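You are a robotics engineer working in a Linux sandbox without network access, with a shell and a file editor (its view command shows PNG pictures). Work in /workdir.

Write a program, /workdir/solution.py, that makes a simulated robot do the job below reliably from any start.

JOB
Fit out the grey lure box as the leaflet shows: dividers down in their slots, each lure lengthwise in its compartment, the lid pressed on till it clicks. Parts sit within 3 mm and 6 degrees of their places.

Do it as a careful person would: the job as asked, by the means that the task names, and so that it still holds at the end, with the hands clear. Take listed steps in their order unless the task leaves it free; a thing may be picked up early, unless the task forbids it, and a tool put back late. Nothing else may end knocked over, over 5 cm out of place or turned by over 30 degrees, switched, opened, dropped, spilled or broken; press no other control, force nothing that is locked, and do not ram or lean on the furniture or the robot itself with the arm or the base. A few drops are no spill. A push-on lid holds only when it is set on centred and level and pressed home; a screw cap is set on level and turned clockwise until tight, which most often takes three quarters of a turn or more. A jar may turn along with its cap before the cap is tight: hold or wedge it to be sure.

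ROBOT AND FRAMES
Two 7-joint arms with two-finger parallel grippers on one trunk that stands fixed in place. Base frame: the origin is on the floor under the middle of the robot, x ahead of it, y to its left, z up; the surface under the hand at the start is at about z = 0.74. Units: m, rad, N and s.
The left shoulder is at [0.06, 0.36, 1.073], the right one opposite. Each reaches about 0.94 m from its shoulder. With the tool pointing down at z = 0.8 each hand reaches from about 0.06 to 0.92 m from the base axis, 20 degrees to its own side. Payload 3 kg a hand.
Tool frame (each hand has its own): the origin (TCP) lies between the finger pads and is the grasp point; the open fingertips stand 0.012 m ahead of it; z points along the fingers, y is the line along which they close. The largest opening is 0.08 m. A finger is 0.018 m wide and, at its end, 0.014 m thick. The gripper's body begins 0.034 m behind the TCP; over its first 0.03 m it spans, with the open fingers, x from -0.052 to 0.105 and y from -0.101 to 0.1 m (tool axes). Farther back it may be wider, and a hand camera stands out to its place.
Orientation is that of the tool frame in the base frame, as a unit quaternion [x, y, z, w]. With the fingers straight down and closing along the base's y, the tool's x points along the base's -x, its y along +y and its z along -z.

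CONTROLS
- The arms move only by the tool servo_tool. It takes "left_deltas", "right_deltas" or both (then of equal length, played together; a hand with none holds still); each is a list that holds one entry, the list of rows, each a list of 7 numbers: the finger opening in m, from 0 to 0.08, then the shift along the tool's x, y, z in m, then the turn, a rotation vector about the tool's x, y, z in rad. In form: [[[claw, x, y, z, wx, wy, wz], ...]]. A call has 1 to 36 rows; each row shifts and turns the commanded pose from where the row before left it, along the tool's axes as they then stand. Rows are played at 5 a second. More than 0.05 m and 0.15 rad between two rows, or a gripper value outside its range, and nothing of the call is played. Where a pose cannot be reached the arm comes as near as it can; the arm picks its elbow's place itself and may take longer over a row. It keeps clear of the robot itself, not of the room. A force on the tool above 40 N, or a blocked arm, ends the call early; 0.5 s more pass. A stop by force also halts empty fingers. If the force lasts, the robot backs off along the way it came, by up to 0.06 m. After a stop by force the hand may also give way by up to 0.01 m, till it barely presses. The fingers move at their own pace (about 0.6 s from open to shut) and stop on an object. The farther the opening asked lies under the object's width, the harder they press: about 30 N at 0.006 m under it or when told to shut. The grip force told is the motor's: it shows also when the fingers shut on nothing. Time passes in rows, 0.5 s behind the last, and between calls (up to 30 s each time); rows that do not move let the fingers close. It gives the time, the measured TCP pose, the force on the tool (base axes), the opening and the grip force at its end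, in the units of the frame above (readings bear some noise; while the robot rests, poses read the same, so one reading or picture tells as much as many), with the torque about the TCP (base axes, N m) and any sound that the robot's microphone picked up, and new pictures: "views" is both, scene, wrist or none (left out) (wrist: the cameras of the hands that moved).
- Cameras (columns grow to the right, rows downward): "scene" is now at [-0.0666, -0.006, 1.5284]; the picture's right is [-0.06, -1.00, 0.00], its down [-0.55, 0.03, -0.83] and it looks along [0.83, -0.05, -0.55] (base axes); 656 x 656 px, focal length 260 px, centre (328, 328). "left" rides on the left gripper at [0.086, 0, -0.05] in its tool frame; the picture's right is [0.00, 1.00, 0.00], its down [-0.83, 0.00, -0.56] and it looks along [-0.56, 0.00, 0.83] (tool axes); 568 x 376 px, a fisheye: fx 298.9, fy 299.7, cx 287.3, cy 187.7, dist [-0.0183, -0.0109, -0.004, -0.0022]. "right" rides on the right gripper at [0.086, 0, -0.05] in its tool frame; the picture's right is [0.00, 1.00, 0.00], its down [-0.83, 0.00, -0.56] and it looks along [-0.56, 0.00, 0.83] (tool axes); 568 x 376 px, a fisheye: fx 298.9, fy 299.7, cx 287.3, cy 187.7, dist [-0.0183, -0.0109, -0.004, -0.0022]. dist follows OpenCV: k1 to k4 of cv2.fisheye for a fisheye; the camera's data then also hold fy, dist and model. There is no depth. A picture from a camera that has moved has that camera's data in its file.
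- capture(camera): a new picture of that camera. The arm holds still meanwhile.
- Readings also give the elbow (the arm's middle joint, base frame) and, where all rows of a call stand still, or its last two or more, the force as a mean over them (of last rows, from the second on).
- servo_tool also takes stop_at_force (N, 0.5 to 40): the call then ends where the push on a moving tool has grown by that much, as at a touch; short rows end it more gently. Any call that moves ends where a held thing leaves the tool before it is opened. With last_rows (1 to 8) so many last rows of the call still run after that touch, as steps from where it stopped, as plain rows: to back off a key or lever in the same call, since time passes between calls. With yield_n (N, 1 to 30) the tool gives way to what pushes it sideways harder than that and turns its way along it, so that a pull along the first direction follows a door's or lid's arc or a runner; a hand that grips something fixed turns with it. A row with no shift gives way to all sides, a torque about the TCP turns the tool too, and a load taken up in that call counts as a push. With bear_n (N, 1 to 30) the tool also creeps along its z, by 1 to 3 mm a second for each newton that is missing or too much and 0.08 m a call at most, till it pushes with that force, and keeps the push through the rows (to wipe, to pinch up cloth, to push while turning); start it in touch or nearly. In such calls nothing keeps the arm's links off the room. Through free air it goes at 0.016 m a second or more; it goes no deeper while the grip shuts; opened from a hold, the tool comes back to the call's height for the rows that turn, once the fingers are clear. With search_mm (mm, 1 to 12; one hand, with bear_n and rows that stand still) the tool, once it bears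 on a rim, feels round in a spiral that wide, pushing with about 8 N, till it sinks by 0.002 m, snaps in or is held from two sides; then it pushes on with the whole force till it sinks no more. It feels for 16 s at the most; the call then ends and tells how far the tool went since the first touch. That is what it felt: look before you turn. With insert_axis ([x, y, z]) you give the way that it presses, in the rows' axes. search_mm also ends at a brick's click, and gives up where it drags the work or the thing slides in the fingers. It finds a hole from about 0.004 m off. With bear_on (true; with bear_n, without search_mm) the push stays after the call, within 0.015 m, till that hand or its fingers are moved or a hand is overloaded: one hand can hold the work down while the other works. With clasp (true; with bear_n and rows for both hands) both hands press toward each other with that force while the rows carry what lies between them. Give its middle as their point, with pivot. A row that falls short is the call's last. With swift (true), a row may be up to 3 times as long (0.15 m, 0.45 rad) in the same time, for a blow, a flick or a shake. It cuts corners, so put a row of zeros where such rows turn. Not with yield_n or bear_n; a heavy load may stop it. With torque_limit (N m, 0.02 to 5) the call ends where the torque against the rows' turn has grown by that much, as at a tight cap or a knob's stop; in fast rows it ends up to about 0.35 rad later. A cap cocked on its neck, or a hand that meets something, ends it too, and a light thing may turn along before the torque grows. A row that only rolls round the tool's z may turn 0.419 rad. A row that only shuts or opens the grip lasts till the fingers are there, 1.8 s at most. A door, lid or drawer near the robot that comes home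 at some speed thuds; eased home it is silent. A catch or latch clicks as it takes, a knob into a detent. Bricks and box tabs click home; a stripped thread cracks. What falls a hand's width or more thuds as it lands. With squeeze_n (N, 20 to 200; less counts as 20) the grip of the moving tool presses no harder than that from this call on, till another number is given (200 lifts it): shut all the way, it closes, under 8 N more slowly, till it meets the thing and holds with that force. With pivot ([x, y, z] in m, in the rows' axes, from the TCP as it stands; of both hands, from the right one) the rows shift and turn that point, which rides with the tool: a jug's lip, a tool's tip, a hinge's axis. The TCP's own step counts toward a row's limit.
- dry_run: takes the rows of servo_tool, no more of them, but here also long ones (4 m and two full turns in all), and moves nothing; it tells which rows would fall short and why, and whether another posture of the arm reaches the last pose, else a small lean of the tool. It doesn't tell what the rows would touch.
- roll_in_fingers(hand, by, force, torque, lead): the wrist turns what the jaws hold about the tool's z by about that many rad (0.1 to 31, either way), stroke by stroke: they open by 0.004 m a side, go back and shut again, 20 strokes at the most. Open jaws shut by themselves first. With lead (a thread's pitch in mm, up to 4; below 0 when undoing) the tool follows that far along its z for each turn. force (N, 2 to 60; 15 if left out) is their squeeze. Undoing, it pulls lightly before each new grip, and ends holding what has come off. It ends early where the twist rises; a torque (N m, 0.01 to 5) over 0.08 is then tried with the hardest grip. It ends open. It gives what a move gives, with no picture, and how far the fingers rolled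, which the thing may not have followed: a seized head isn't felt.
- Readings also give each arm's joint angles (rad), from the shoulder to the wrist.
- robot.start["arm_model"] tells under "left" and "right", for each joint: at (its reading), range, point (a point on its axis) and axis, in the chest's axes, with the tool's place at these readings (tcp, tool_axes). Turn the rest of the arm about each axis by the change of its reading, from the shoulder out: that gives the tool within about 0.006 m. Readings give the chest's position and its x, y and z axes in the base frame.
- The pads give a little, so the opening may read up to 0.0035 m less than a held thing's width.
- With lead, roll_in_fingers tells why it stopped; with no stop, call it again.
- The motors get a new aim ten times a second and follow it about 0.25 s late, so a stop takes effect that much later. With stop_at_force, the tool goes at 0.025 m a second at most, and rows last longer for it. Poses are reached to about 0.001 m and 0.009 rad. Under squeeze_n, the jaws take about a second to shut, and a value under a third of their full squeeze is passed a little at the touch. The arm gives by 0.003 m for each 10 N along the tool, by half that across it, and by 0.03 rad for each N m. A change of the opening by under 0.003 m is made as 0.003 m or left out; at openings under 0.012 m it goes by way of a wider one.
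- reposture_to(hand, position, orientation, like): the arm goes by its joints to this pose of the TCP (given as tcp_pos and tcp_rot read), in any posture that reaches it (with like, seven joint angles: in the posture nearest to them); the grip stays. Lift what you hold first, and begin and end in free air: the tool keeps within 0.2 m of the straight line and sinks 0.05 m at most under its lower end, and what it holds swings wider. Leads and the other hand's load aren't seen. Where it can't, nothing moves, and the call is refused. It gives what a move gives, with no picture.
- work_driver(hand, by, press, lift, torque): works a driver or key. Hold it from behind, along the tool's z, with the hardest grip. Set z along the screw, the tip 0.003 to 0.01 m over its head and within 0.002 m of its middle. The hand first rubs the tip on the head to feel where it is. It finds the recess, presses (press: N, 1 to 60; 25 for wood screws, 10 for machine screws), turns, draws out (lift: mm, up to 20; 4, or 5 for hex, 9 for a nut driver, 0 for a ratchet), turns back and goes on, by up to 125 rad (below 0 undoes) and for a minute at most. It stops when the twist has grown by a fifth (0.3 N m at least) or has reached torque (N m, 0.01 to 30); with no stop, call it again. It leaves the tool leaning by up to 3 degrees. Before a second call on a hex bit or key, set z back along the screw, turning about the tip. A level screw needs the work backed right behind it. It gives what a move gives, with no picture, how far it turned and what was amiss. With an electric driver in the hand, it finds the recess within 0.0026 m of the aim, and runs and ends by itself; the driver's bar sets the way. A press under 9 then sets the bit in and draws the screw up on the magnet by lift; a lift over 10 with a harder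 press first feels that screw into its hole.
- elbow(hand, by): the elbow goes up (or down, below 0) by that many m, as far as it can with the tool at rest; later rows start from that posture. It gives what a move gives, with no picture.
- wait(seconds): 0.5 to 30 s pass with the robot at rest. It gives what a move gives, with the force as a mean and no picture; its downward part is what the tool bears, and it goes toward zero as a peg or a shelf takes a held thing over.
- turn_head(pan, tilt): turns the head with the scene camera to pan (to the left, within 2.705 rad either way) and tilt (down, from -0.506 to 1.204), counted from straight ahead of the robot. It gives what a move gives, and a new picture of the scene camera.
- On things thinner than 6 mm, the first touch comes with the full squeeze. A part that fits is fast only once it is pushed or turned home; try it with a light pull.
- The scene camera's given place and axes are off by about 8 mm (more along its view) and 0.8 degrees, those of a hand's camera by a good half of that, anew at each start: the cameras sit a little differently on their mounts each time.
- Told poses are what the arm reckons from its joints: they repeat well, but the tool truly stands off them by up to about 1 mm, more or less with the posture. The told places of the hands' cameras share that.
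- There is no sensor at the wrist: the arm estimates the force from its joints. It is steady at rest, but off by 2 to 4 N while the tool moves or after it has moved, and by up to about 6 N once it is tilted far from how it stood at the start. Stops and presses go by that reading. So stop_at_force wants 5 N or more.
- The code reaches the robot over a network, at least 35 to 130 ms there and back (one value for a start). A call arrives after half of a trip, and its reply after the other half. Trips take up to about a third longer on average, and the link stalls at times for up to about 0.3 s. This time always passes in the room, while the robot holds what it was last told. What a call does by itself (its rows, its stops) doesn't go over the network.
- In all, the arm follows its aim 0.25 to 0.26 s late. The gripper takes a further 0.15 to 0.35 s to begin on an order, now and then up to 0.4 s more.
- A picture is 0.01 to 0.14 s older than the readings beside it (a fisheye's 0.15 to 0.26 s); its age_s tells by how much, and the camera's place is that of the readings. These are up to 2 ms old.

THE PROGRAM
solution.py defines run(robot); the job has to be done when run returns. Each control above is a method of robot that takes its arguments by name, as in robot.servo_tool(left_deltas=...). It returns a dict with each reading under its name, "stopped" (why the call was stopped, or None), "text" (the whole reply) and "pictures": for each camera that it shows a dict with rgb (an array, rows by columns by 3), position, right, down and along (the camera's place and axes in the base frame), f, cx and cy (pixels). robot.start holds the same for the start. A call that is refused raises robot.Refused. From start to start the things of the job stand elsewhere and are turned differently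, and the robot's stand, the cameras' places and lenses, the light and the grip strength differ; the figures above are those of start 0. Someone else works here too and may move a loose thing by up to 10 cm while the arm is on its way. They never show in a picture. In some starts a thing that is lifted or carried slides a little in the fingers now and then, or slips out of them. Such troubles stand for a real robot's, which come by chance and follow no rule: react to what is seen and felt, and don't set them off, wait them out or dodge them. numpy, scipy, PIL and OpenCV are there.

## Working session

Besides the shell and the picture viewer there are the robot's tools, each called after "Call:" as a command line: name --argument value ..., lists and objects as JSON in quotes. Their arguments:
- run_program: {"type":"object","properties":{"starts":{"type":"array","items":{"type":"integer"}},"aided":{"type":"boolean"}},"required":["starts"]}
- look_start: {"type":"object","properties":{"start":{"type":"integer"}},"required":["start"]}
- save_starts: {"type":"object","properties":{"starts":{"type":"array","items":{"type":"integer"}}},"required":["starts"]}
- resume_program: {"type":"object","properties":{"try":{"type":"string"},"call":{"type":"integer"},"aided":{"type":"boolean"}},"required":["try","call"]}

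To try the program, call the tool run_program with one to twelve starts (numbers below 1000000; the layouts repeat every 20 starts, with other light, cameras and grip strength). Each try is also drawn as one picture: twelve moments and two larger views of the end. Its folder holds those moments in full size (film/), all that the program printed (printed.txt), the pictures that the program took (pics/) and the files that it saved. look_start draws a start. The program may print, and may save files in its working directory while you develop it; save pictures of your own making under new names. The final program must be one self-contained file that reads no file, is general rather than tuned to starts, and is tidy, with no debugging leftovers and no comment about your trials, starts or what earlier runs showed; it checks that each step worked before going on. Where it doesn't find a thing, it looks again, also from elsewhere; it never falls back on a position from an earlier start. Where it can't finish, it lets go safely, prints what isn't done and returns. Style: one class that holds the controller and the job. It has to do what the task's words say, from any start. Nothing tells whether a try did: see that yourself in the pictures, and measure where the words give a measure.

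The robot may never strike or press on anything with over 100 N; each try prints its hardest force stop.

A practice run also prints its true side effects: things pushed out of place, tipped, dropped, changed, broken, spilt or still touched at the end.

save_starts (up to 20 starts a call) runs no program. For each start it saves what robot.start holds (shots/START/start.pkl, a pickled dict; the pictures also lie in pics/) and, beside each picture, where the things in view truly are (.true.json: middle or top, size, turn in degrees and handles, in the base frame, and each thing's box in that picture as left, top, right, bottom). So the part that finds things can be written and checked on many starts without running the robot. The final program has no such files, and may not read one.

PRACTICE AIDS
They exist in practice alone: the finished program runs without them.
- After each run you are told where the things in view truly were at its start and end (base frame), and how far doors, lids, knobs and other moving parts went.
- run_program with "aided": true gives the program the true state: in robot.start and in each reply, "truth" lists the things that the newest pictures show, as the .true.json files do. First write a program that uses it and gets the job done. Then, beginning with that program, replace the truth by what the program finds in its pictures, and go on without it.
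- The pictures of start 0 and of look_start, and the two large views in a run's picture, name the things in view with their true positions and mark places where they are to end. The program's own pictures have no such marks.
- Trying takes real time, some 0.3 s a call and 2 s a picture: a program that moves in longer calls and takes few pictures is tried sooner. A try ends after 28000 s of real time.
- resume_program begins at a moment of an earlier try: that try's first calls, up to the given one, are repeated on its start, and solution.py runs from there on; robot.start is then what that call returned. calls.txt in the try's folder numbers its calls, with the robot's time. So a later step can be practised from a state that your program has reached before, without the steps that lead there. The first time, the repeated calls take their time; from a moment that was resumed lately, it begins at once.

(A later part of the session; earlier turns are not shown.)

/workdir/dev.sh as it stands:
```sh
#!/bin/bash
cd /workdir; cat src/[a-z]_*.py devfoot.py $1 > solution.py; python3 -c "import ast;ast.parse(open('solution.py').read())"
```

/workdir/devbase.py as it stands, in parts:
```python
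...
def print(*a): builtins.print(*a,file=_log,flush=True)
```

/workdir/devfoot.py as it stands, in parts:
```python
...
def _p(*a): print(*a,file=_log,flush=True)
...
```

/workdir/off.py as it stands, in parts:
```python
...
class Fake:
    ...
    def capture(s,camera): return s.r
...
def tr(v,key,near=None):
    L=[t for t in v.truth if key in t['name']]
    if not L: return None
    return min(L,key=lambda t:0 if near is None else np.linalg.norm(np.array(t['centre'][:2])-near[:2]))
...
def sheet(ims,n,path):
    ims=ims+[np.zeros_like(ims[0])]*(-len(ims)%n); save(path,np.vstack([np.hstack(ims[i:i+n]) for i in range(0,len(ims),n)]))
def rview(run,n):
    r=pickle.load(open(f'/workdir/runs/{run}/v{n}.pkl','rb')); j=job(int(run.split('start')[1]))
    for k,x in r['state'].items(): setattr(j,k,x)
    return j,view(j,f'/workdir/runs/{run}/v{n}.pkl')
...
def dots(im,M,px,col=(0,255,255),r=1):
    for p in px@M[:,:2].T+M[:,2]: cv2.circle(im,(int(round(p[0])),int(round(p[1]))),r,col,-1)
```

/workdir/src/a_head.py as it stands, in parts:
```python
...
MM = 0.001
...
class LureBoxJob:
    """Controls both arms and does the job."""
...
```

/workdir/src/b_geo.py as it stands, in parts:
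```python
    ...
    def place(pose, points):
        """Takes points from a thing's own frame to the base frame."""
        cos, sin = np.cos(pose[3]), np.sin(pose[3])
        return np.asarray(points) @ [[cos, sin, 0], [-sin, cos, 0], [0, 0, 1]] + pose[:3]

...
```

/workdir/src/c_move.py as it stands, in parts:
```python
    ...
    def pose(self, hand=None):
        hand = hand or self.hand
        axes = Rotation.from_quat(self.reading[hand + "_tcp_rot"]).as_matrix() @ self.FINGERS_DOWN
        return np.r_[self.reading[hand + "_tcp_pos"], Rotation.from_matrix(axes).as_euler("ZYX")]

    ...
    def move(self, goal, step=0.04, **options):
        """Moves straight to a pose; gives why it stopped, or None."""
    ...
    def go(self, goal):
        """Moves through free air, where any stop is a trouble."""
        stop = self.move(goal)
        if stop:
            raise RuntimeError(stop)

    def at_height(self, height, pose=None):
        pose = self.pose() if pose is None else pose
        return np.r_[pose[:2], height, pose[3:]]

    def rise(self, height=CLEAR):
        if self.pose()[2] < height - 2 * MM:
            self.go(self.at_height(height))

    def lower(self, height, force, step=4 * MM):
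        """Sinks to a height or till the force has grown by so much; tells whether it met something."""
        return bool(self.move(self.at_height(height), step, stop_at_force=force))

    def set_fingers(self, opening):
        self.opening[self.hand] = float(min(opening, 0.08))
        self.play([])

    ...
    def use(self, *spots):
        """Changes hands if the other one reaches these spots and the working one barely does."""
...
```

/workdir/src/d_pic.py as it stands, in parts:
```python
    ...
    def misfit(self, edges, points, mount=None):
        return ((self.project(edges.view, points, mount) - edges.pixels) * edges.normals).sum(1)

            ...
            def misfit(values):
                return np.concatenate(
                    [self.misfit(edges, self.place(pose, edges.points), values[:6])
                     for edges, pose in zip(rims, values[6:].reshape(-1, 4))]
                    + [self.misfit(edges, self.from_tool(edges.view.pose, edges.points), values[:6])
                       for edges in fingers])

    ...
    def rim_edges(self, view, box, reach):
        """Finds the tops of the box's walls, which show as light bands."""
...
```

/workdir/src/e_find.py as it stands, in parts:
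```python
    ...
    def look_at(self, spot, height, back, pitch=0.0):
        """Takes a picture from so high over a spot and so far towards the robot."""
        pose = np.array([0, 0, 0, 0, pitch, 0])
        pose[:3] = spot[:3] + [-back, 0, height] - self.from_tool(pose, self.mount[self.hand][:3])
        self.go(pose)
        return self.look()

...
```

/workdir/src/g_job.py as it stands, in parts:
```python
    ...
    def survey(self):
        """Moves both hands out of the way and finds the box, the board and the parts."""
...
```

```bash
cd /workdir && cat runs/020_start0/log.txt | cut -c1-200
```

```text
> survey () t 0.0 left
 > find_box () t 4.8 left
  - see_box (v5) = None [624.3 -50.6 787.7] yaw 0.09 TRUE est-true [-0.7 -0.6 -0.3] rel.b
 < find_box  = v5 
 - spot_board (v5) = [ 45.    0.1 754.    0.1] 
< survey  = True 
> set_divider ((-44.5, -35.3)) t 14.3 left
  > find_box () t 19.9 right
   - see_box (v10) = None [623.9 -50.7 787.6] yaw 0.39 TRUE est-true [-1.1 -0.7 -0.4] rel.b
  < find_box  = v10 
 - find (divider) = [ -67.5 -248.5  771.5   -1. ] 
 - pick_up (divider, [ -67.5 -248.5  771.5   -1. ]) = [ -67.2 -248.3  771.5    0. ] gap 0.0020
 - see_box (v13) = None [623.4 -49.6 789.1] yaw 0.59 TRUE est-true [-1.6  0.4  1.1] rel.b
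 - divider_foot (v13, 0.0275) = [ 0.3 -0.2 27.5] TRUE est-true [-1.1 -0.2  0.3] rel.box [-46. -36.] yaw -90.0 tilt 0 z [0.797, 0.826]
 - see_box (v14) = None [624.  -49.5 789.2] yaw 0.41 TRUE est-true [-1.   0.5  1.2] rel.b
 - divider_foot (v14, 0.0275) = [ 0.3 -0.2 27.5] TRUE est-true [-1.4 -0.3  0.1] rel.box [-44. -35.] yaw -89.0 tilt 1 z [0.794, 0.824]
 - lower (0.7817, 6) = True at [-43.3 -36.1 785.7   0.3   0.2   0.2] F [1.9, 0.1, 0.9] 
 > divider_is_down ((-44.5, -35.3)) t 48.4 right
  - see_box (v15) = None [624.3 -49.8 788.7] yaw 0.36 TRUE est-true [-0.7  0.2  0.7] rel.b
 < divider_is_down  = True 
< set_divider  = True 
> set_divider ((-44.5, 35.3)) t 49.6 right
 - find (divider) = [ -68.2 -291.3  771.5  179. ] 
 - pick_up (divider, [ -68.2 -291.3  771.5  179. ]) = [ -67.4 -291.2  771.5  179.7] gap 0.0020
 - see_box (v18) = None [623.7 -49.8 789.3] yaw 0.62 TRUE est-true [-1.3  0.2  1.3] rel.b
 - divider_foot (v18, 0.0281) = [-0.  -0.3 28.1] TRUE est-true [-1.5 -0.3  0.3] rel.box [-45.  36.] yaw -89.0 tilt 1 z [0.797, 0.827]
 - lower (0.7824, 6) = True at [-44.2  34.5 786.2   0.5   0.2  -0.3] F [-0.1, -1.4, -1.3] 
 > divider_is_down ((-44.5, 35.3)) t 67.9 right
  - see_box (v19) = None [624.4 -50.5 788.7] yaw 0.45 TRUE est-true [-0.6 -0.5  0.7] rel.b
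 < divider_is_down  = True 
< set_divider  = True 
> set_divider ((0, 0)) t 69.1 right
 - find (divider) = [ -70.7 -164.5  771.5    0.2] 
 - pick_up (divider, [ -70.7 -164.5  771.5    0.2]) = [ -67.5 -164.8  771.5   -0.4] gap 0.0020
 - see_box (v23) = None [624.  -50.3 789. ] yaw 0.50 TRUE est-true [-1.  -0.3  1. ] rel.b
 - divider_foot (v23, 0.0278) = [ 0.7 -0.2 27.8] TRUE est-true [-0.8 -0.6 -0.1] rel.box [0. 0.] yaw -90.0 tilt 0 z [0.797, 0.826]
 - lower (0.7818, 6) = True at [  0.7   0.3 785.9   0.6  -0.    0.2] F [1.8, -1.2, -0.4] 
 > divider_is_down ((0, 0)) t 88.5 right
  - see_box (v24) = None [623.5 -51.2 788.6] yaw 0.52 TRUE est-true [-1.5 -1.2  0.6] rel.b
 < divider_is_down  = True 
< set_divider  = True 
> set_divider ((44.5, 0)) t 89.7 right
 - find (divider) = [ -67.  -205.9  771.5  179.7] 
 - pick_up (divider, [ -67.  -205.9  771.5  179.7]) = [ -65.8 -206.2  771.5  179.3] gap 0.0020
 - see_box (v27) = None [623.6 -50.4 788.8] yaw 0.50 TRUE est-true [-1.4 -0.4  0.8] rel.b
 - divider_foot (v27, 0.0285) = [ 1.3 -0.1 28.5] TRUE est-true [-1.1 -0.1 -0.3] rel.box [42.  0.] yaw -89.0 tilt 1 z [0.796, 0.826]
 - see_box (v28) = None [623.8 -51.3 788.3] yaw 0.58 TRUE est-true [-1.2 -1.3  0.3] rel.b
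 - divider_foot (v28, 0.0285) = [ 1.4 -0.1 28.5] TRUE est-true [-1.4 -0.6 -0.1] rel.box [45.  0.] yaw -90.0 tilt 0 z [0.794, 0.824]
 - lower (0.7818, 6) = True at [ 45.9   0.9 786.6   0.8   0.   -0.1] F [0.7, 0.3, 0.0] 
 > divider_is_down ((44.5, 0)) t 108.5 right
  - see_box (v29) = None [623.5 -50.8 787.9] yaw 0.42 TRUE est-true [-1.5 -0.8 -0.1] rel.b
 < divider_is_down  = True 
< set_divider  = True 
> pack_lure (green) t 109.7 right
 - find (green) = [  56.2 -194.4  762.   -89. ] 
 - pick_up (green, [  56.2 -194.4  762.   -89. ]) = [  55.4 -194.2  762.   -89.7] gap 0.0203
 - seat_in_hand (v32, green, [   -9.3     0.4     5.8 -3141.6]) = ([  -10.9     0.3     5.8 -3141.6], 0.6797) TRUE est-true [-1.   1.5  0. ] rel.box [  55. -195.] yaw 174.0 tilt 90 z [0.754, 0.77]
 - see_box (v33) = None [625.  -49.8 789.6] yaw 0.59 TRUE est-true [0.  0.2 1.6] rel.box 
 - seat_in_hand (v33, green, [  -10.9     0.3     5.8 -3141.6]) = ([  -10.6     0.4     5.8 -3141.6], 0.6309) TRUE est-true [-1.2  1.2  0.1] rel.box [44. 50.] yaw 154.0 tilt 90 z [0.801, 0.817]
 - see_box (v34) = None [624.6 -51.3 787.9] yaw 0.45 TRUE est-true [-0.4 -1.3 -0.1] rel.b
 - packed_lure (v34, green) = [ 43.9  46.4 765.9 -90. ] err [-0.2 -7.   0.  -0.4] TRUE est-true [-0.5 -0.9 -0.1] rel.box [44. 46.] yaw -153.0 tilt 90 z [0.758, 0.774]
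< pack_lure  = True 
> centre_lure (green) t 132.4 right
 - see_box (v35) = None [624.4 -51.4 788.8] yaw 0.27 TRUE est-true [-0.6 -1.4  0.8] rel.b
 - packed_lure (v35, green) = [ 44.1  46.6 766.8 -90.2] err [-0.2 -6.7  0.  -0.5] TRUE est-true [-0.5 -0.8  0.8] rel.box [44. 46.] yaw -153.0 tilt 90 z [0.758, 0.774]
 > drag (green, [ 44.1  46.6 766.8 -90.2], [ 44.2  53.2 766.8 -89.7]) t 141.8 left
  - lower (0.7818, 5, 0.003) = True at [ 44.8  50.1 786.4   0.3  -0.5   0.2] F [0.5, -0.1, 1.2] 
< centre_lure  = False 
> centre_lure (green) t 151.0 left
 - see_box (v36) = None [624.5 -51.  789.3] yaw 0.27 TRUE est-true [-0.5 -1.   1.3] rel.b
 - packed_lure (v36, green) = [ 45.   52.2 767.3 -89.9] err [ 0.7 -1.  -0.  -0.2] TRUE est-true [-0.5 -0.8  1.3] rel.box [45. 52.] yaw -101.0 tilt 90 z [0.758, 0.774]
< centre_lure  = True 
> pack_lure (pink) t 152.2 left
 - find (pink) = [   1.7 -194.9  763.5  -85.6] 
 ! pick_up the pink is not where it was last seen
! pack_lure the pink is not where it was last seen
> let_go () t 164.2 right
> find_box () t 166.5 right
< find_box  = v39 
> pack_lure (pink) t 169.7 right
 - find (pink) = [  48.6 -212.2  763.5  -90.6] 
 - pick_up (pink, [  48.6 -212.2  763.5  -90.6]) = [  47.3 -211.8  763.5  -91.2] gap 0.0203
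 - seat_in_hand (v42, pink, [   -8.8     0.      6.  -3141.6]) = ([   -9.8     0.3     6.  -3141.6], 0.6259) TRUE est-true [-1.5 -0.5 -0.5] rel.box [  48. -211.] yaw 174.0 tilt 90 z [0.754, 0.773]
 ! see_box the box is not where it was last seen
! pack_lure the box is not where it was last seen
> let_go () t 188.4 right
 * play stopped in row 8 (right hand): the held thing left the tool; the commanded pose is now the measured one [] [  47.3 -221.3  818.5   89.    -0.5    0.2] 0.0
 - lower (0.7695, 8) = True at [  47.2 -220.8  785.4   89.    -0.4    0.2] F [2.2, 0.4, -0.1] 
> find_box () t 197.9 right
< find_box  = v44 
> pack_lure (pink) t 201.1 right
 - find (pink) = [  48.5 -199.8  763.5  -86.5] 
 - pick_up (pink, [  48.5 -199.8  763.5  -86.5]) = [  46.8 -199.9  763.5  -90.2] gap 0.0203
 - seat_in_hand (v48, pink, [  -10.4    -0.6     6.  -3141.6]) = ([  -11.2     0.5     6.  -3141.6], 0.6266) TRUE est-true [-0.6  0.2 -0.5] rel.box [  45. -200.] yaw 0.0 tilt 90 z [0.754, 0.773]
 * play stopped in row 9 (right hand): the held thing left the tool; the commanded pose is now the measured one [] [ 91.  143.  814.6  90.4   0.5  -0.2] 0.0
! pack_lure stopped in row 9 (right hand): the held thing left the tool; the commanded pose is now the measured one
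> let_go () t 218.2 right
> find_box () t 220.2 right
< find_box  = v49 
> pack_lure (pink) t 223.4 right
 - find (pink) = [ 98.2 106.  763.5  76. ] 
 - free_spot (pink, [ 98.2 106.  763.5  76. ]) = [ 98.2 121.  763.5  76. ] 
 > drag (pink, [ 98.2 106.  763.5  76. ], [ 98.2 121.  763.5  76. ]) t 230.6 left
  - lower (0.78, 5, 0.003) = True at [ 98.9 111.3 785.6   0.6   0.    0. ] F [0.4, -0.8, 0.7] 
< pack_lure  = False 
> pack_lure (pink) t 242.1 left
 - find (pink) = [ 90.2  86.8 763.5 -88.9] 
 - free_spot (pink, [ 90.2  86.8 763.5 -88.9]) = [ 90.2 136.8 763.5 -88.9] 
 > drag (pink, [ 90.2  86.8 763.5 -88.9], [ 90.2 136.8 763.5 -88.9]) t 243.3 left
  - lower (0.78, 5, 0.003) = True at [ 90.7  91.8 785.4   0.6  -0.3  -0. ] F [-0.1, -0.5, 0.6] 
< pack_lure  = False 
> pack_lure (pink) t 254.4 left
 - find (pink) = [ 91.  100.7 763.5 -89.3] 
 - free_spot (pink, [ 91.  100.7 763.5 -89.3]) = [ 91.  135.7 763.5 -89.3] 
 > drag (pink, [ 91.  100.7 763.5 -89.3], [ 91.  135.7 763.5 -89.3]) t 255.6 left
  - lower (0.78, 5, 0.003) = True at [ 91.  105.7 785.4   0.5  -0.2   0.1] F [-0.1, -1.6, -0.5] 
< pack_lure  = False 
> pack_lure (pink) t 264.6 left
 - find (pink) = [ 91.8 104.8 763.5 -89.4] 
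 - free_spot (pink, [ 91.8 104.8 763.5 -89.4]) = [ 91.8 134.8 763.5 -89.4] 
 > drag (pink, [ 91.8 104.8 763.5 -89.4], [ 91.8 134.8 763.5 -89.4]) t 265.8 left
  - lower (0.78, 5, 0.003) = True at [ 91.8 109.  785.4   0.5   0.1   0. ] F [-2.3, 0.2, 1.9] 
< pack_lure  = False 
> pack_lure (pink) t 276.5 left
 - find (pink) = [ 92.3 118.7 763.5 -89.4] 
 - free_spot (pink, [ 92.3 118.7 763.5 -89.4]) = [ 92.3 133.7 763.5 -89.4] 
 > drag (pink, [ 92.3 118.7 763.5 -89.4], [ 92.3 133.7 763.5 -89.4]) t 277.7 left
  - lower (0.78, 5, 0.003) = True at [ 92.3 123.4 785.3   0.6   0.1   0. ] F [0.6, -1.5, 1.0] 
< pack_lure  = False 
> let_go () t 287.4 left
```

```bash
cd /workdir && cat > t22.py <<'E'
from off import *
ims=[]
for n in (42,43,45,48,50,51):
    j,v=rview('020_start0',n); ims.append(np.clip(v.rgb*1.2,0,255).astype(np.uint8))
    t=tr(v,'pink'); print(n,t and (np.array(t['centre'])-v.pose[:3])*1000,t and t['foot_top_z'])
    if n==43:
        b=j.at_height(j.RIM,j.box); e=j.rim_edges(v,b,3); print(e.tried,len(e.points),(np.abs(e.points[:,1])==j.RIM_Y).sum(),j.misfit(e,j.place(b,e.points)).round(1)); dots(ims[-1],np.eye(3)[:2],e.pixels)
sheet(ims,3,'v/o.png')
E
python3 t22.py; cat > x1.py <<'E'
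def run(robot):
    j=LureBoxJob(robot); j.survey(); j.use(np.array([0.7,-0.3]))
    def true(n): return [np.r_[t['centre'],t['yaw']] for t in robot.capture(camera=j.hand)['truth'] if n in t['name']][0]
    for n,d,press in (('purple',(-0.015,0),1.2),('purple',(0.015,0),3),('purple',(0,-0.015),1.2),('purple',(0,0.015),3),('black',(0.02,0),1.2),('black',(0,-0.02),1.2),('black',(-0.02,0),3),('black',(0,0.02),5)):
        j.look_at(j.seen[n],0.17,0.08); p=true(n); j.set_fingers(0)
        j.go(np.r_[p[:2],0.815,0,0,0]); j.go(np.r_[p[:2],0.81,0,0,0]); j.lower(0.775,5,0.003); f0=j.reading[j.hand+'_force']
        j.move(j.pose()-[0,0,press*MM,0,0,0]); f1=j.reading[j.hand+'_force']; a=j.pose()
        s=j.move(j.pose()+np.r_[d,0,0,0,0],3*MM); f2=j.reading[j.hand+'_force']; b=j.pose(); j.rise()
        j.look_at(j.seen[n],0.17,0.08); q=true(n)
        _p('DRAG',n,d,press,'hand',(b-a)[:3]*1000,'lure',(q-p)*[1000,1000,1000,1],f0,f1,f2,s)
E
./dev.sh x1.py
```

```text
42 [ 1.3 10.3 -5.5] [0.754, 0.773]
43 [ 0.5 10.6 -6.1] [0.798, 0.818]
34 26 0 [ 2.3  2.3  2.5  2.3  2.2  1.9  2.1  1.8  1.9  2.2 -0.5 -0.2  0.2  0.1 -0.4 -2.2 -2.4 -2.8 -1.2 -1.2 -1.2 -1.3 -1.9 -0.7 -0.9 -1. ]
45 [  -0.5   14.2 -126.7] [0.754, 0.773]
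48 [ 0.1 11.  -5.5] [0.754, 0.773]
50 [  45.7  289.2 -125.4] [0.754, 0.773]
51 [  -7.3  -23.8 -115.7] [0.754, 0.773]
```

View /workdir/v/o.png

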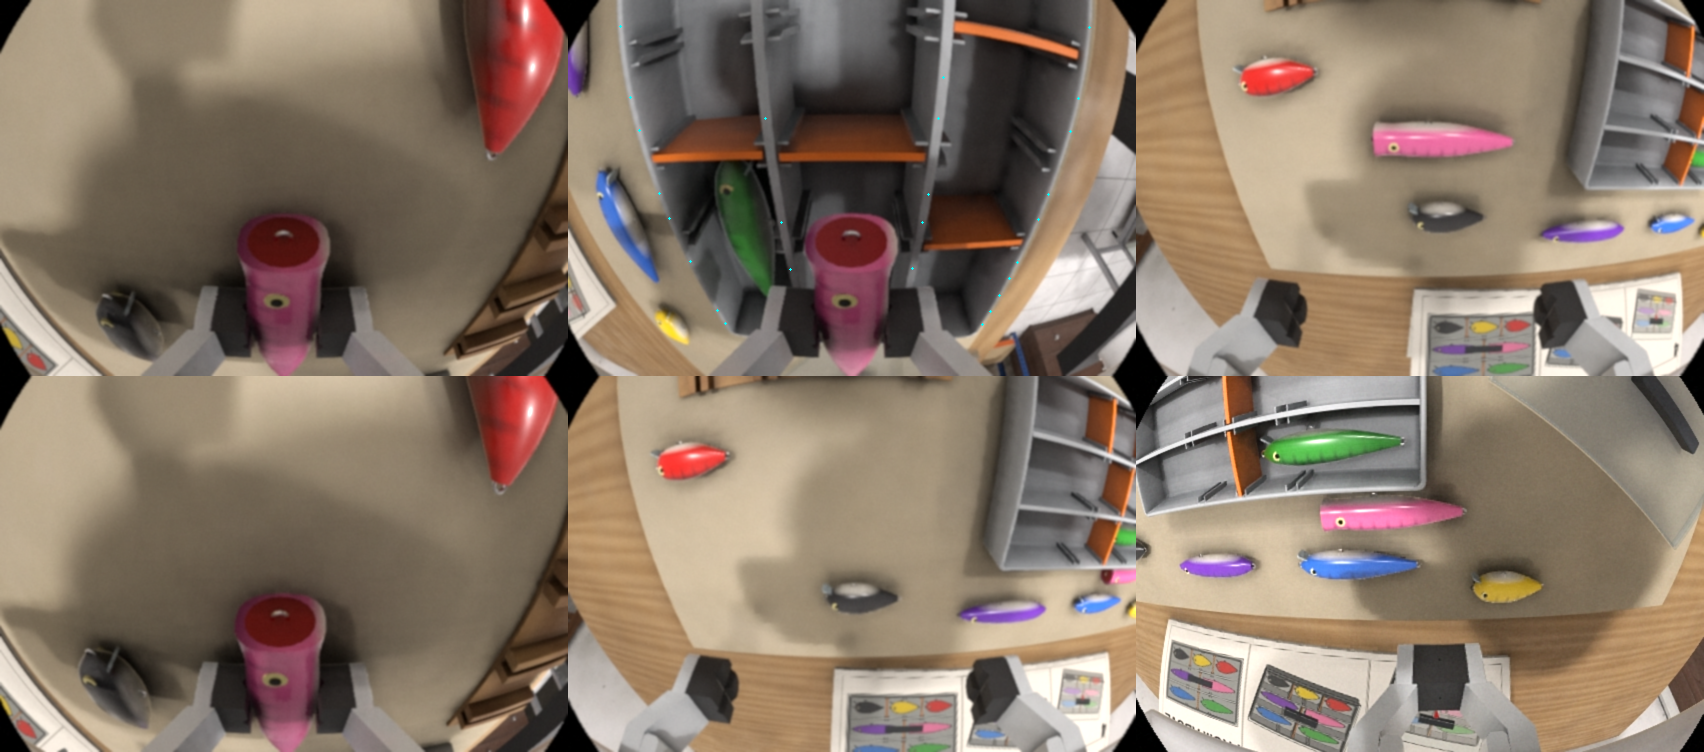

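Call:
run_program --starts '[6]' --aided true

```text
start 6: the program ran to its end; ended at 124 s after 125 calls; force stops 2, the hardest at 40 N; side effects: none; picture: runs/021_start6/film.png
truly, at the start (base frame, m): orange divider middle [0.408, -0.165, 0.771], turned -90.0 degrees; orange divider middle [0.408, -0.207, 0.771], turned -90.0 degrees; orange divider middle [0.408, -0.249, 0.771], turned -90.0 degrees; orange divider middle [0.408, -0.291, 0.771], turned -90.0 degrees; green minnow lure middle [0.53, -0.195, 0.762], turned -76.0 degrees; blue minnow lure middle [0.605, 0.06, 0.762], turned -76.0 degrees; pink popper lure middle [0.475, -0.195, 0.763], turned -88.0 degrees; purple pencil lure middle [0.605, -0.07, 0.762], turned -76.0 degrees; red crankbait lure middle [0.475, -0.305, 0.763], turned -81.0 degrees; yellow crankbait lure middle [0.625, 0.17, 0.763], turned -81.0 degrees; black crankbait lure middle [0.585, -0.195, 0.763], turned -81.0 degrees; clear lid middle [0.48, 0.252, 0.767], turned -90.0 degrees; lure box leaflet middle [0.795, 0.017, 0.873], turned -88.0 degrees; lure packing board middle [0.52, 0.0, 0.753], turned -90.0 degrees; grey lure box middle [0.475, 0.0, 0.771], turned -90.0 degrees
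truly, at the end (base frame, m): orange divider middle [0.408, -0.165, 0.771], turned -90.0 degrees; orange divider middle [0.408, -0.207, 0.771], turned -90.0 degrees; orange divider middle [0.408, -0.249, 0.771], turned -90.0 degrees; orange divider middle [0.408, -0.291, 0.771], turned -90.0 degrees; green minnow lure middle [0.53, -0.195, 0.762], turned -77.0 degrees; blue minnow lure middle [0.605, 0.06, 0.762], turned -77.0 degrees; pink popper lure middle [0.475, -0.195, 0.763], turned -88.0 degrees; purple pencil lure middle [0.607, -0.067, 0.762], turned -76.0 degrees; red crankbait lure middle [0.475, -0.305, 0.763], turned -81.0 degrees; yellow crankbait lure middle [0.625, 0.17, 0.763], turned -81.0 degrees; black crankbait lure middle [0.59, -0.202, 0.763], turned -77.0 degrees; clear lid middle [0.48, 0.252, 0.767], turned -90.0 degrees; lure packing board middle [0.52, 0.0, 0.753], turned -90.0 degrees; grey lure box middle [0.475, 0.0, 0.771], turned -90.0 degrees; lure box leaflet middle [0.795, 0.017, 0.873], turned -88.0 degrees
```

```bash
cd /workdir && grep DRAG runs/021_start6/log.txt
```

```text
DRAG purple (-0.015, 0) 1.2 hand [-14.   -0.2   2.6] lure [-7.  0.  2. 76.] [-1.0, -0.6, 1.3] [-1.4, -0.8, 3.7] [0.6, -2.3, 6.9] None
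DRAG purple (0.015, 0) 3 hand [13.8  0.3 -2.9] lure [  7.   0.  -2. -76.] [0.8, -1.3, 0.5] [-0.5, -1.9, 6.2] [-1.2, -0.3, 1.3] None
DRAG purple (0, -0.015) 1.2 hand [  0.1 -14.8   0. ] lure [ 0. -4.  0.  0.] [-0.5, -0.1, 0.5] [-1.0, -0.5, 3.0] [0.1, 3.0, 3.3] None
DRAG purple (0, 0.015) 3 hand [ 1.2 14.2  0. ] lure [2. 7. 0. 0.] [0.5, -0.8, 1.5] [-1.7, -2.1, 8.0] [0.4, -6.5, 7.2] None
DRAG black (0.02, 0) 1.2 hand [8.7 0.  0.1] lure [6. 0. 0. 0.] [-0.4, -0.3, 1.1] [-1.1, -0.6, 3.6] [-1.1, -0.4, 0.9] stopped in row 5 (right hand): the force on the tool passed its limit at 40 N (the readings are from after the stop); the commanded pose is now the measured one
DRAG black (0, -0.02) 1.2 hand [ -0.8 -20.9   0.1] lure [ 1. -8.  0.  0.] [-0.7, -0.4, 1.8] [-1.3, -0.5, 4.2] [-0.8, 1.2, 2.1] None
DRAG black (-0.02, 0) 3 hand [-18.   -0.2   3.1] lure [-9.  0.  2. 81.] [-1.0, 0.0, 1.3] [-3.6, -0.8, 8.2] [2.1, -3.6, 12.8] None
DRAG black (0, 0.02) 5 hand [-2.8 19.6 -4.5] lure [  7.   1.  -2. -77.] [0.5, -1.0, 0.8] [-0.2, -0.8, 9.8] [-1.9, -0.3, 1.2] stopped in row 8 (right hand): the force on the tool passed its limit at 40 N (the readings are from after the stop); the commanded pose is now the measured one
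```

```bash
cd /workdir && wc -l src/*.py && cat src/a_head.py src/b_geo.py src/c_move.py
```

```text
   92 src/a_head.py
   77 src/b_geo.py
   70 src/c_move.py
  353 src/d_pic.py
   68 src/e_find.py
  127 src/f_hand.py
  163 src/g_job.py
  950 total
"""Fits out the grey lure box as its leaflet shows: dividers, then lures, then the lid.

Lengths are in m and angles in rad. The pose of a hand is (x, y, z, yaw, pitch, roll), with all
angles zero for fingers that point down and close along y. The pose of a thing is (x, y, z, yaw).
"""
from types import SimpleNamespace

import cv2
import numpy as np
from scipy.ndimage import gaussian_filter1d
from scipy.optimize import least_squares
from scipy.spatial.transform import Rotation

MM = 0.001
DEG = np.pi / 180


class LureBoxJob:
    """Controls both arms and does the job."""

    # The robot.
    SIDE = {"left": 1, "right": -1}
    SHOULDER = np.array([0.06, 0.36])
    FINGERTIP = 12 * MM
    FINGERS_DOWN = np.diag([-1.0, 1.0, -1.0])
    EASY_REACH = 0.7

    # The table, the packing board on it and the box. The box's pose is the middle of its rim.
    TABLE = 0.74
    BOARD = np.array([300, 750, 14]) * MM
    BOX = np.array([135, 217, 34]) * MM
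    BOX_DEPTH = 30 * MM
    RIM = TABLE + BOARD[2] + BOX[2]
    CLEAR = RIM + 27 * MM
    RIM_X, RIB_X, RIM_Y = 66.5 * MM, 22.2 * MM, 107.6 * MM
    DIVIDER = np.array([40, 3, 29]) * MM
    DIVIDER_CORNER = 16.8 * MM
    LID = np.array([222, 141]) * MM
    HANDLE = np.array([75, 13.3, 14]) * MM

    # The leaflet's plan, in mm from the middle of the box. All lures head to the box's -y.
    SLOTS = [(-44.5, -35.3), (-44.5, 35.3), (0, 0), (44.5, 0)]
    LURES = {
        "green": ("minnow", (44.5, 53)),
        "pink": ("popper", (0, 53)),
        "red": ("crankbait", (-44.5, 70.7)),
        "black": ("crankbait", (-44.5, -70.7)),
        "purple": ("pencil", (0, -53)),
        "blue": ("minnow", (44.5, -53)),
        "yellow": ("crankbait", (-44.5, 0)),
    }

    # Lures on their side, in mm: height, where to grip, and half widths from tail to head.
    SHAPES = {
        "minnow": (16, 10, {-43.5: 2, -35: 4.3, -25: 6.7, -15: 8.6, -5: 9.8, 5: 10.4, 15: 10.5,
                            25: 9.6, 33: 7.6, 38: 5, 42.5: 2}),
        "popper": (19, 10, {-45: 1.5, -35: 4.8, -25: 7.3, -15: 9.1, -5: 10.2, 5: 10.5, 15: 10.4,
                            30: 10.1, 43: 10}),
        "pencil": (17, 5, {-45.5: 2.5, -40: 5.5, -32: 8, -20: 9.2, 0: 9.4, 15: 8.6, 28: 6.9,
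                           38: 4.3, 45: 1.5}),
        "crankbait": (18, 6, {-28: 1.5, -20: 5.5, -10: 9.3, 0: 11.5, 7: 12, 15: 10.8, 21: 8,
                              25.5: 3.5}),
    }

    # Paints: hue and its spread in degrees, the least and the full saturation.
    PAINTS = {
        "green": (117, 35, 0.10, 0.50),
        "blue": (221, 20, 0.12, 0.60),
        "purple": (266, 20, 0.10, 0.55),
        "pink": (333, 19, 0.10, 0.45),
        "red": (1, 11, 0.20, 0.70),
        "yellow": (48, 11, 0.28, 0.68),
        "orange": (23, 10, 0.55, 0.80),
    }

    def __init__(self, robot):
        self.robot = robot
        self.reading = robot.start
        self.hand = "left"
        self.opening = {hand: 0.08 for hand in self.SIDE}
        self.mount = {hand: self.told_mount(hand) for hand in self.SIDE}
        self.balance = {}
        self.calibrated = set()
        self.parts = {name: self.lure_model(name) for name in self.LURES}
        self.parts["divider"] = self.divider_model()
        self.parts["lid"] = self.handle_model()
        self.box = None
        self.board = None
        self.rack = []
        self.seen = {}
        self.taken_from = None

    # ------------------------------------------------------------------ geometry

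    @staticmethod
    def wrap(angle, period=2 * np.pi):
        return (angle + period / 2) % period - period / 2

    @staticmethod
    def place(pose, points):
        """Takes points from a thing's own frame to the base frame."""
        cos, sin = np.cos(pose[3]), np.sin(pose[3])
        return np.asarray(points) @ [[cos, sin, 0], [-sin, cos, 0], [0, 0, 1]] + pose[:3]

    @staticmethod
    def local(pose, points):
        """Takes points from the base frame to a thing's own frame."""
        cos, sin = np.cos(pose[3]), np.sin(pose[3])
        return (np.asarray(points) - pose[:3]) @ [[cos, -sin, 0], [sin, cos, 0], [0, 0, 1]]

    def covers(self, pose, size, points, margin=0.0):
        """Tells which points lie over a rectangle of that size."""
        return (np.abs(self.local(pose, points)[..., :2]) < np.asarray(size[:2]) / 2 + margin).all(-1)

    @staticmethod
    def grid(xs, ys, zs):
        return np.stack(np.meshgrid(xs, ys, zs, indexing="ij"), -1).reshape(-1, 3)

    def corners(self, size):
        return self.grid(*([-half, half] for half in size / 2))

    def axes(self, pose):
        return Rotation.from_euler("ZYX", pose[3:]).as_matrix() @ self.FINGERS_DOWN

    def from_tool(self, pose, points):
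        return np.asarray(points) @ self.axes(pose).T + pose[:3]

    def to_tool(self, pose, points):
        return (np.asarray(points) - pose[:3]) @ self.axes(pose)

    # A part's model holds: its paint, points that span its outline, its size, the height of its
    # middle over what it lies on, the height under which it is hidden, the point to grip it at,
    # the opening to come with, and the range of the gap between fingers that hold it.

    def lure_model(self, name):
        """The painted part of a lure's body, head along +x, without its pale belly at -y."""
        height, grip, widths = self.SHAPES[self.LURES[name][0]]
        along, half = np.array(list(widths.items()), float).T
        turn = np.linspace(-2.5, 2.5, 21)
        points = np.stack([np.outer(along, np.ones_like(turn)), np.outer(half, np.cos(turn)),
                           np.outer(half, np.sin(turn)) * height / 2 / half.max()], -1)
        size = np.array([np.ptp(along), 2 * half.max(), height]) * MM
        return SimpleNamespace(paint=name, points=points.reshape(-1, 3) * MM, size=size,
                               middle=size[2] / 2, hidden=-np.inf, grip=[grip * MM, 0, 6 * MM],
                               opening=36 * MM, gaps=(12 * MM, 27 * MM))

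    def divider_model(self):
        """A divider as it stands in the rack, whose rails hide its foot."""
        return SimpleNamespace(paint="orange", points=self.corners(self.DIVIDER), size=self.DIVIDER,
                               middle=17.5 * MM, hidden=-4.5 * MM, grip=[0, 0, 13.5 * MM],
                               opening=20 * MM, gaps=(1 * MM, 4 * MM))

    def handle_model(self):
        """The black handle in the middle of the clear lid."""
        return SimpleNamespace(paint="black", points=self.corners(self.HANDLE), size=self.HANDLE,
                               middle=18.3 * MM, hidden=-np.inf, grip=[0, 0, 6.7 * MM],
                               opening=40 * MM, gaps=(11 * MM, 16 * MM))

    def goal_of(self, name):
        """The pose in which a lure is to lie in the box."""
        height = self.parts[name].middle - self.BOX_DEPTH
        spot = self.place(self.box, [*np.array(self.LURES[name][1]) * MM, height])
        return np.r_[spot, self.box[3] - np.pi / 2]

    def slot_pose(self, slot):
        """The pose of a divider that is down in its slot."""
        height = self.DIVIDER[2] / 2 - self.BOX_DEPTH
        return np.r_[self.place(self.box, [*np.array(slot) * MM, height]), self.box[3]]

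    # ------------------------------------------------------------------ moving

    def pose(self, hand=None):
        hand = hand or self.hand
        axes = Rotation.from_quat(self.reading[hand + "_tcp_rot"]).as_matrix() @ self.FINGERS_DOWN
        return np.r_[self.reading[hand + "_tcp_pos"], Rotation.from_matrix(axes).as_euler("ZYX")]

    def gap(self):
        return self.reading[self.hand + "_finger_gap"]

    def play(self, steps, **options):
        """Plays steps of the working hand and one that stands still; gives why it stopped, or None."""
        rows = [[self.opening[self.hand], *map(float, step)] for step in [*steps, np.zeros(6)]]
        for first in range(0, len(rows), 36):
            deltas = {self.hand + "_deltas": [rows[first:first + 36]]}
            self.reading = self.robot.servo_tool(**deltas, **options)
            if self.reading["stopped"]:
                break
        return self.reading["stopped"]

    def move(self, goal, step=0.04, **options):
        """Moves straight to a pose; gives why it stopped, or None."""
        way = goal - self.pose()
        count = int(max(np.linalg.norm(way[:3]) / step, np.abs(way[3:]).sum() / 0.14)) + 1
        poses = np.linspace(self.pose(), goal, count + 1)
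        return self.play([np.r_[self.to_tool(start, end[:3]),
                                Rotation.from_matrix(self.axes(start).T @ self.axes(end)).as_rotvec()]
                          for start, end in zip(poses, poses[1:])], **options)

    def go(self, goal):
        """Moves through free air, where any stop is a trouble."""
        stop = self.move(goal)
        if stop:
            raise RuntimeError(stop)

    def at_height(self, height, pose=None):
        pose = self.pose() if pose is None else pose
        return np.r_[pose[:2], height, pose[3:]]

    def rise(self, height=CLEAR):
        if self.pose()[2] < height - 2 * MM:
            self.go(self.at_height(height))

    def lower(self, height, force, step=4 * MM):
        """Sinks to a height or till the force has grown by so much; tells whether it met something."""
        return bool(self.move(self.at_height(height), step, stop_at_force=force))

    def set_fingers(self, opening):
        self.opening[self.hand] = float(min(opening, 0.08))
        self.play([])

    def holding(self):
        return self.opening[self.hand] == 0 and self.gap() > 0.8 * MM

    def park(self):
        self.rise(self.CLEAR + 0.08)
        self.opening[self.hand] = 0.08
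        self.go(np.array([0.4, 0.5 * self.SIDE[self.hand], 1.02, 0, 0, 0]))

    def use(self, *spots):
        """Changes hands if the other one reaches these spots and the working one barely does."""
        reach = {hand: max(np.linalg.norm(spot[:2] - self.SHOULDER * [1, side]) for spot in spots)
                 for hand, side in self.SIDE.items()}
        best = min(reach, key=reach.get)
        if best != self.hand and reach[self.hand] > self.EASY_REACH:
            self.park()
            self.hand = best
            if best not in self.balance:
                self.find_box()
```

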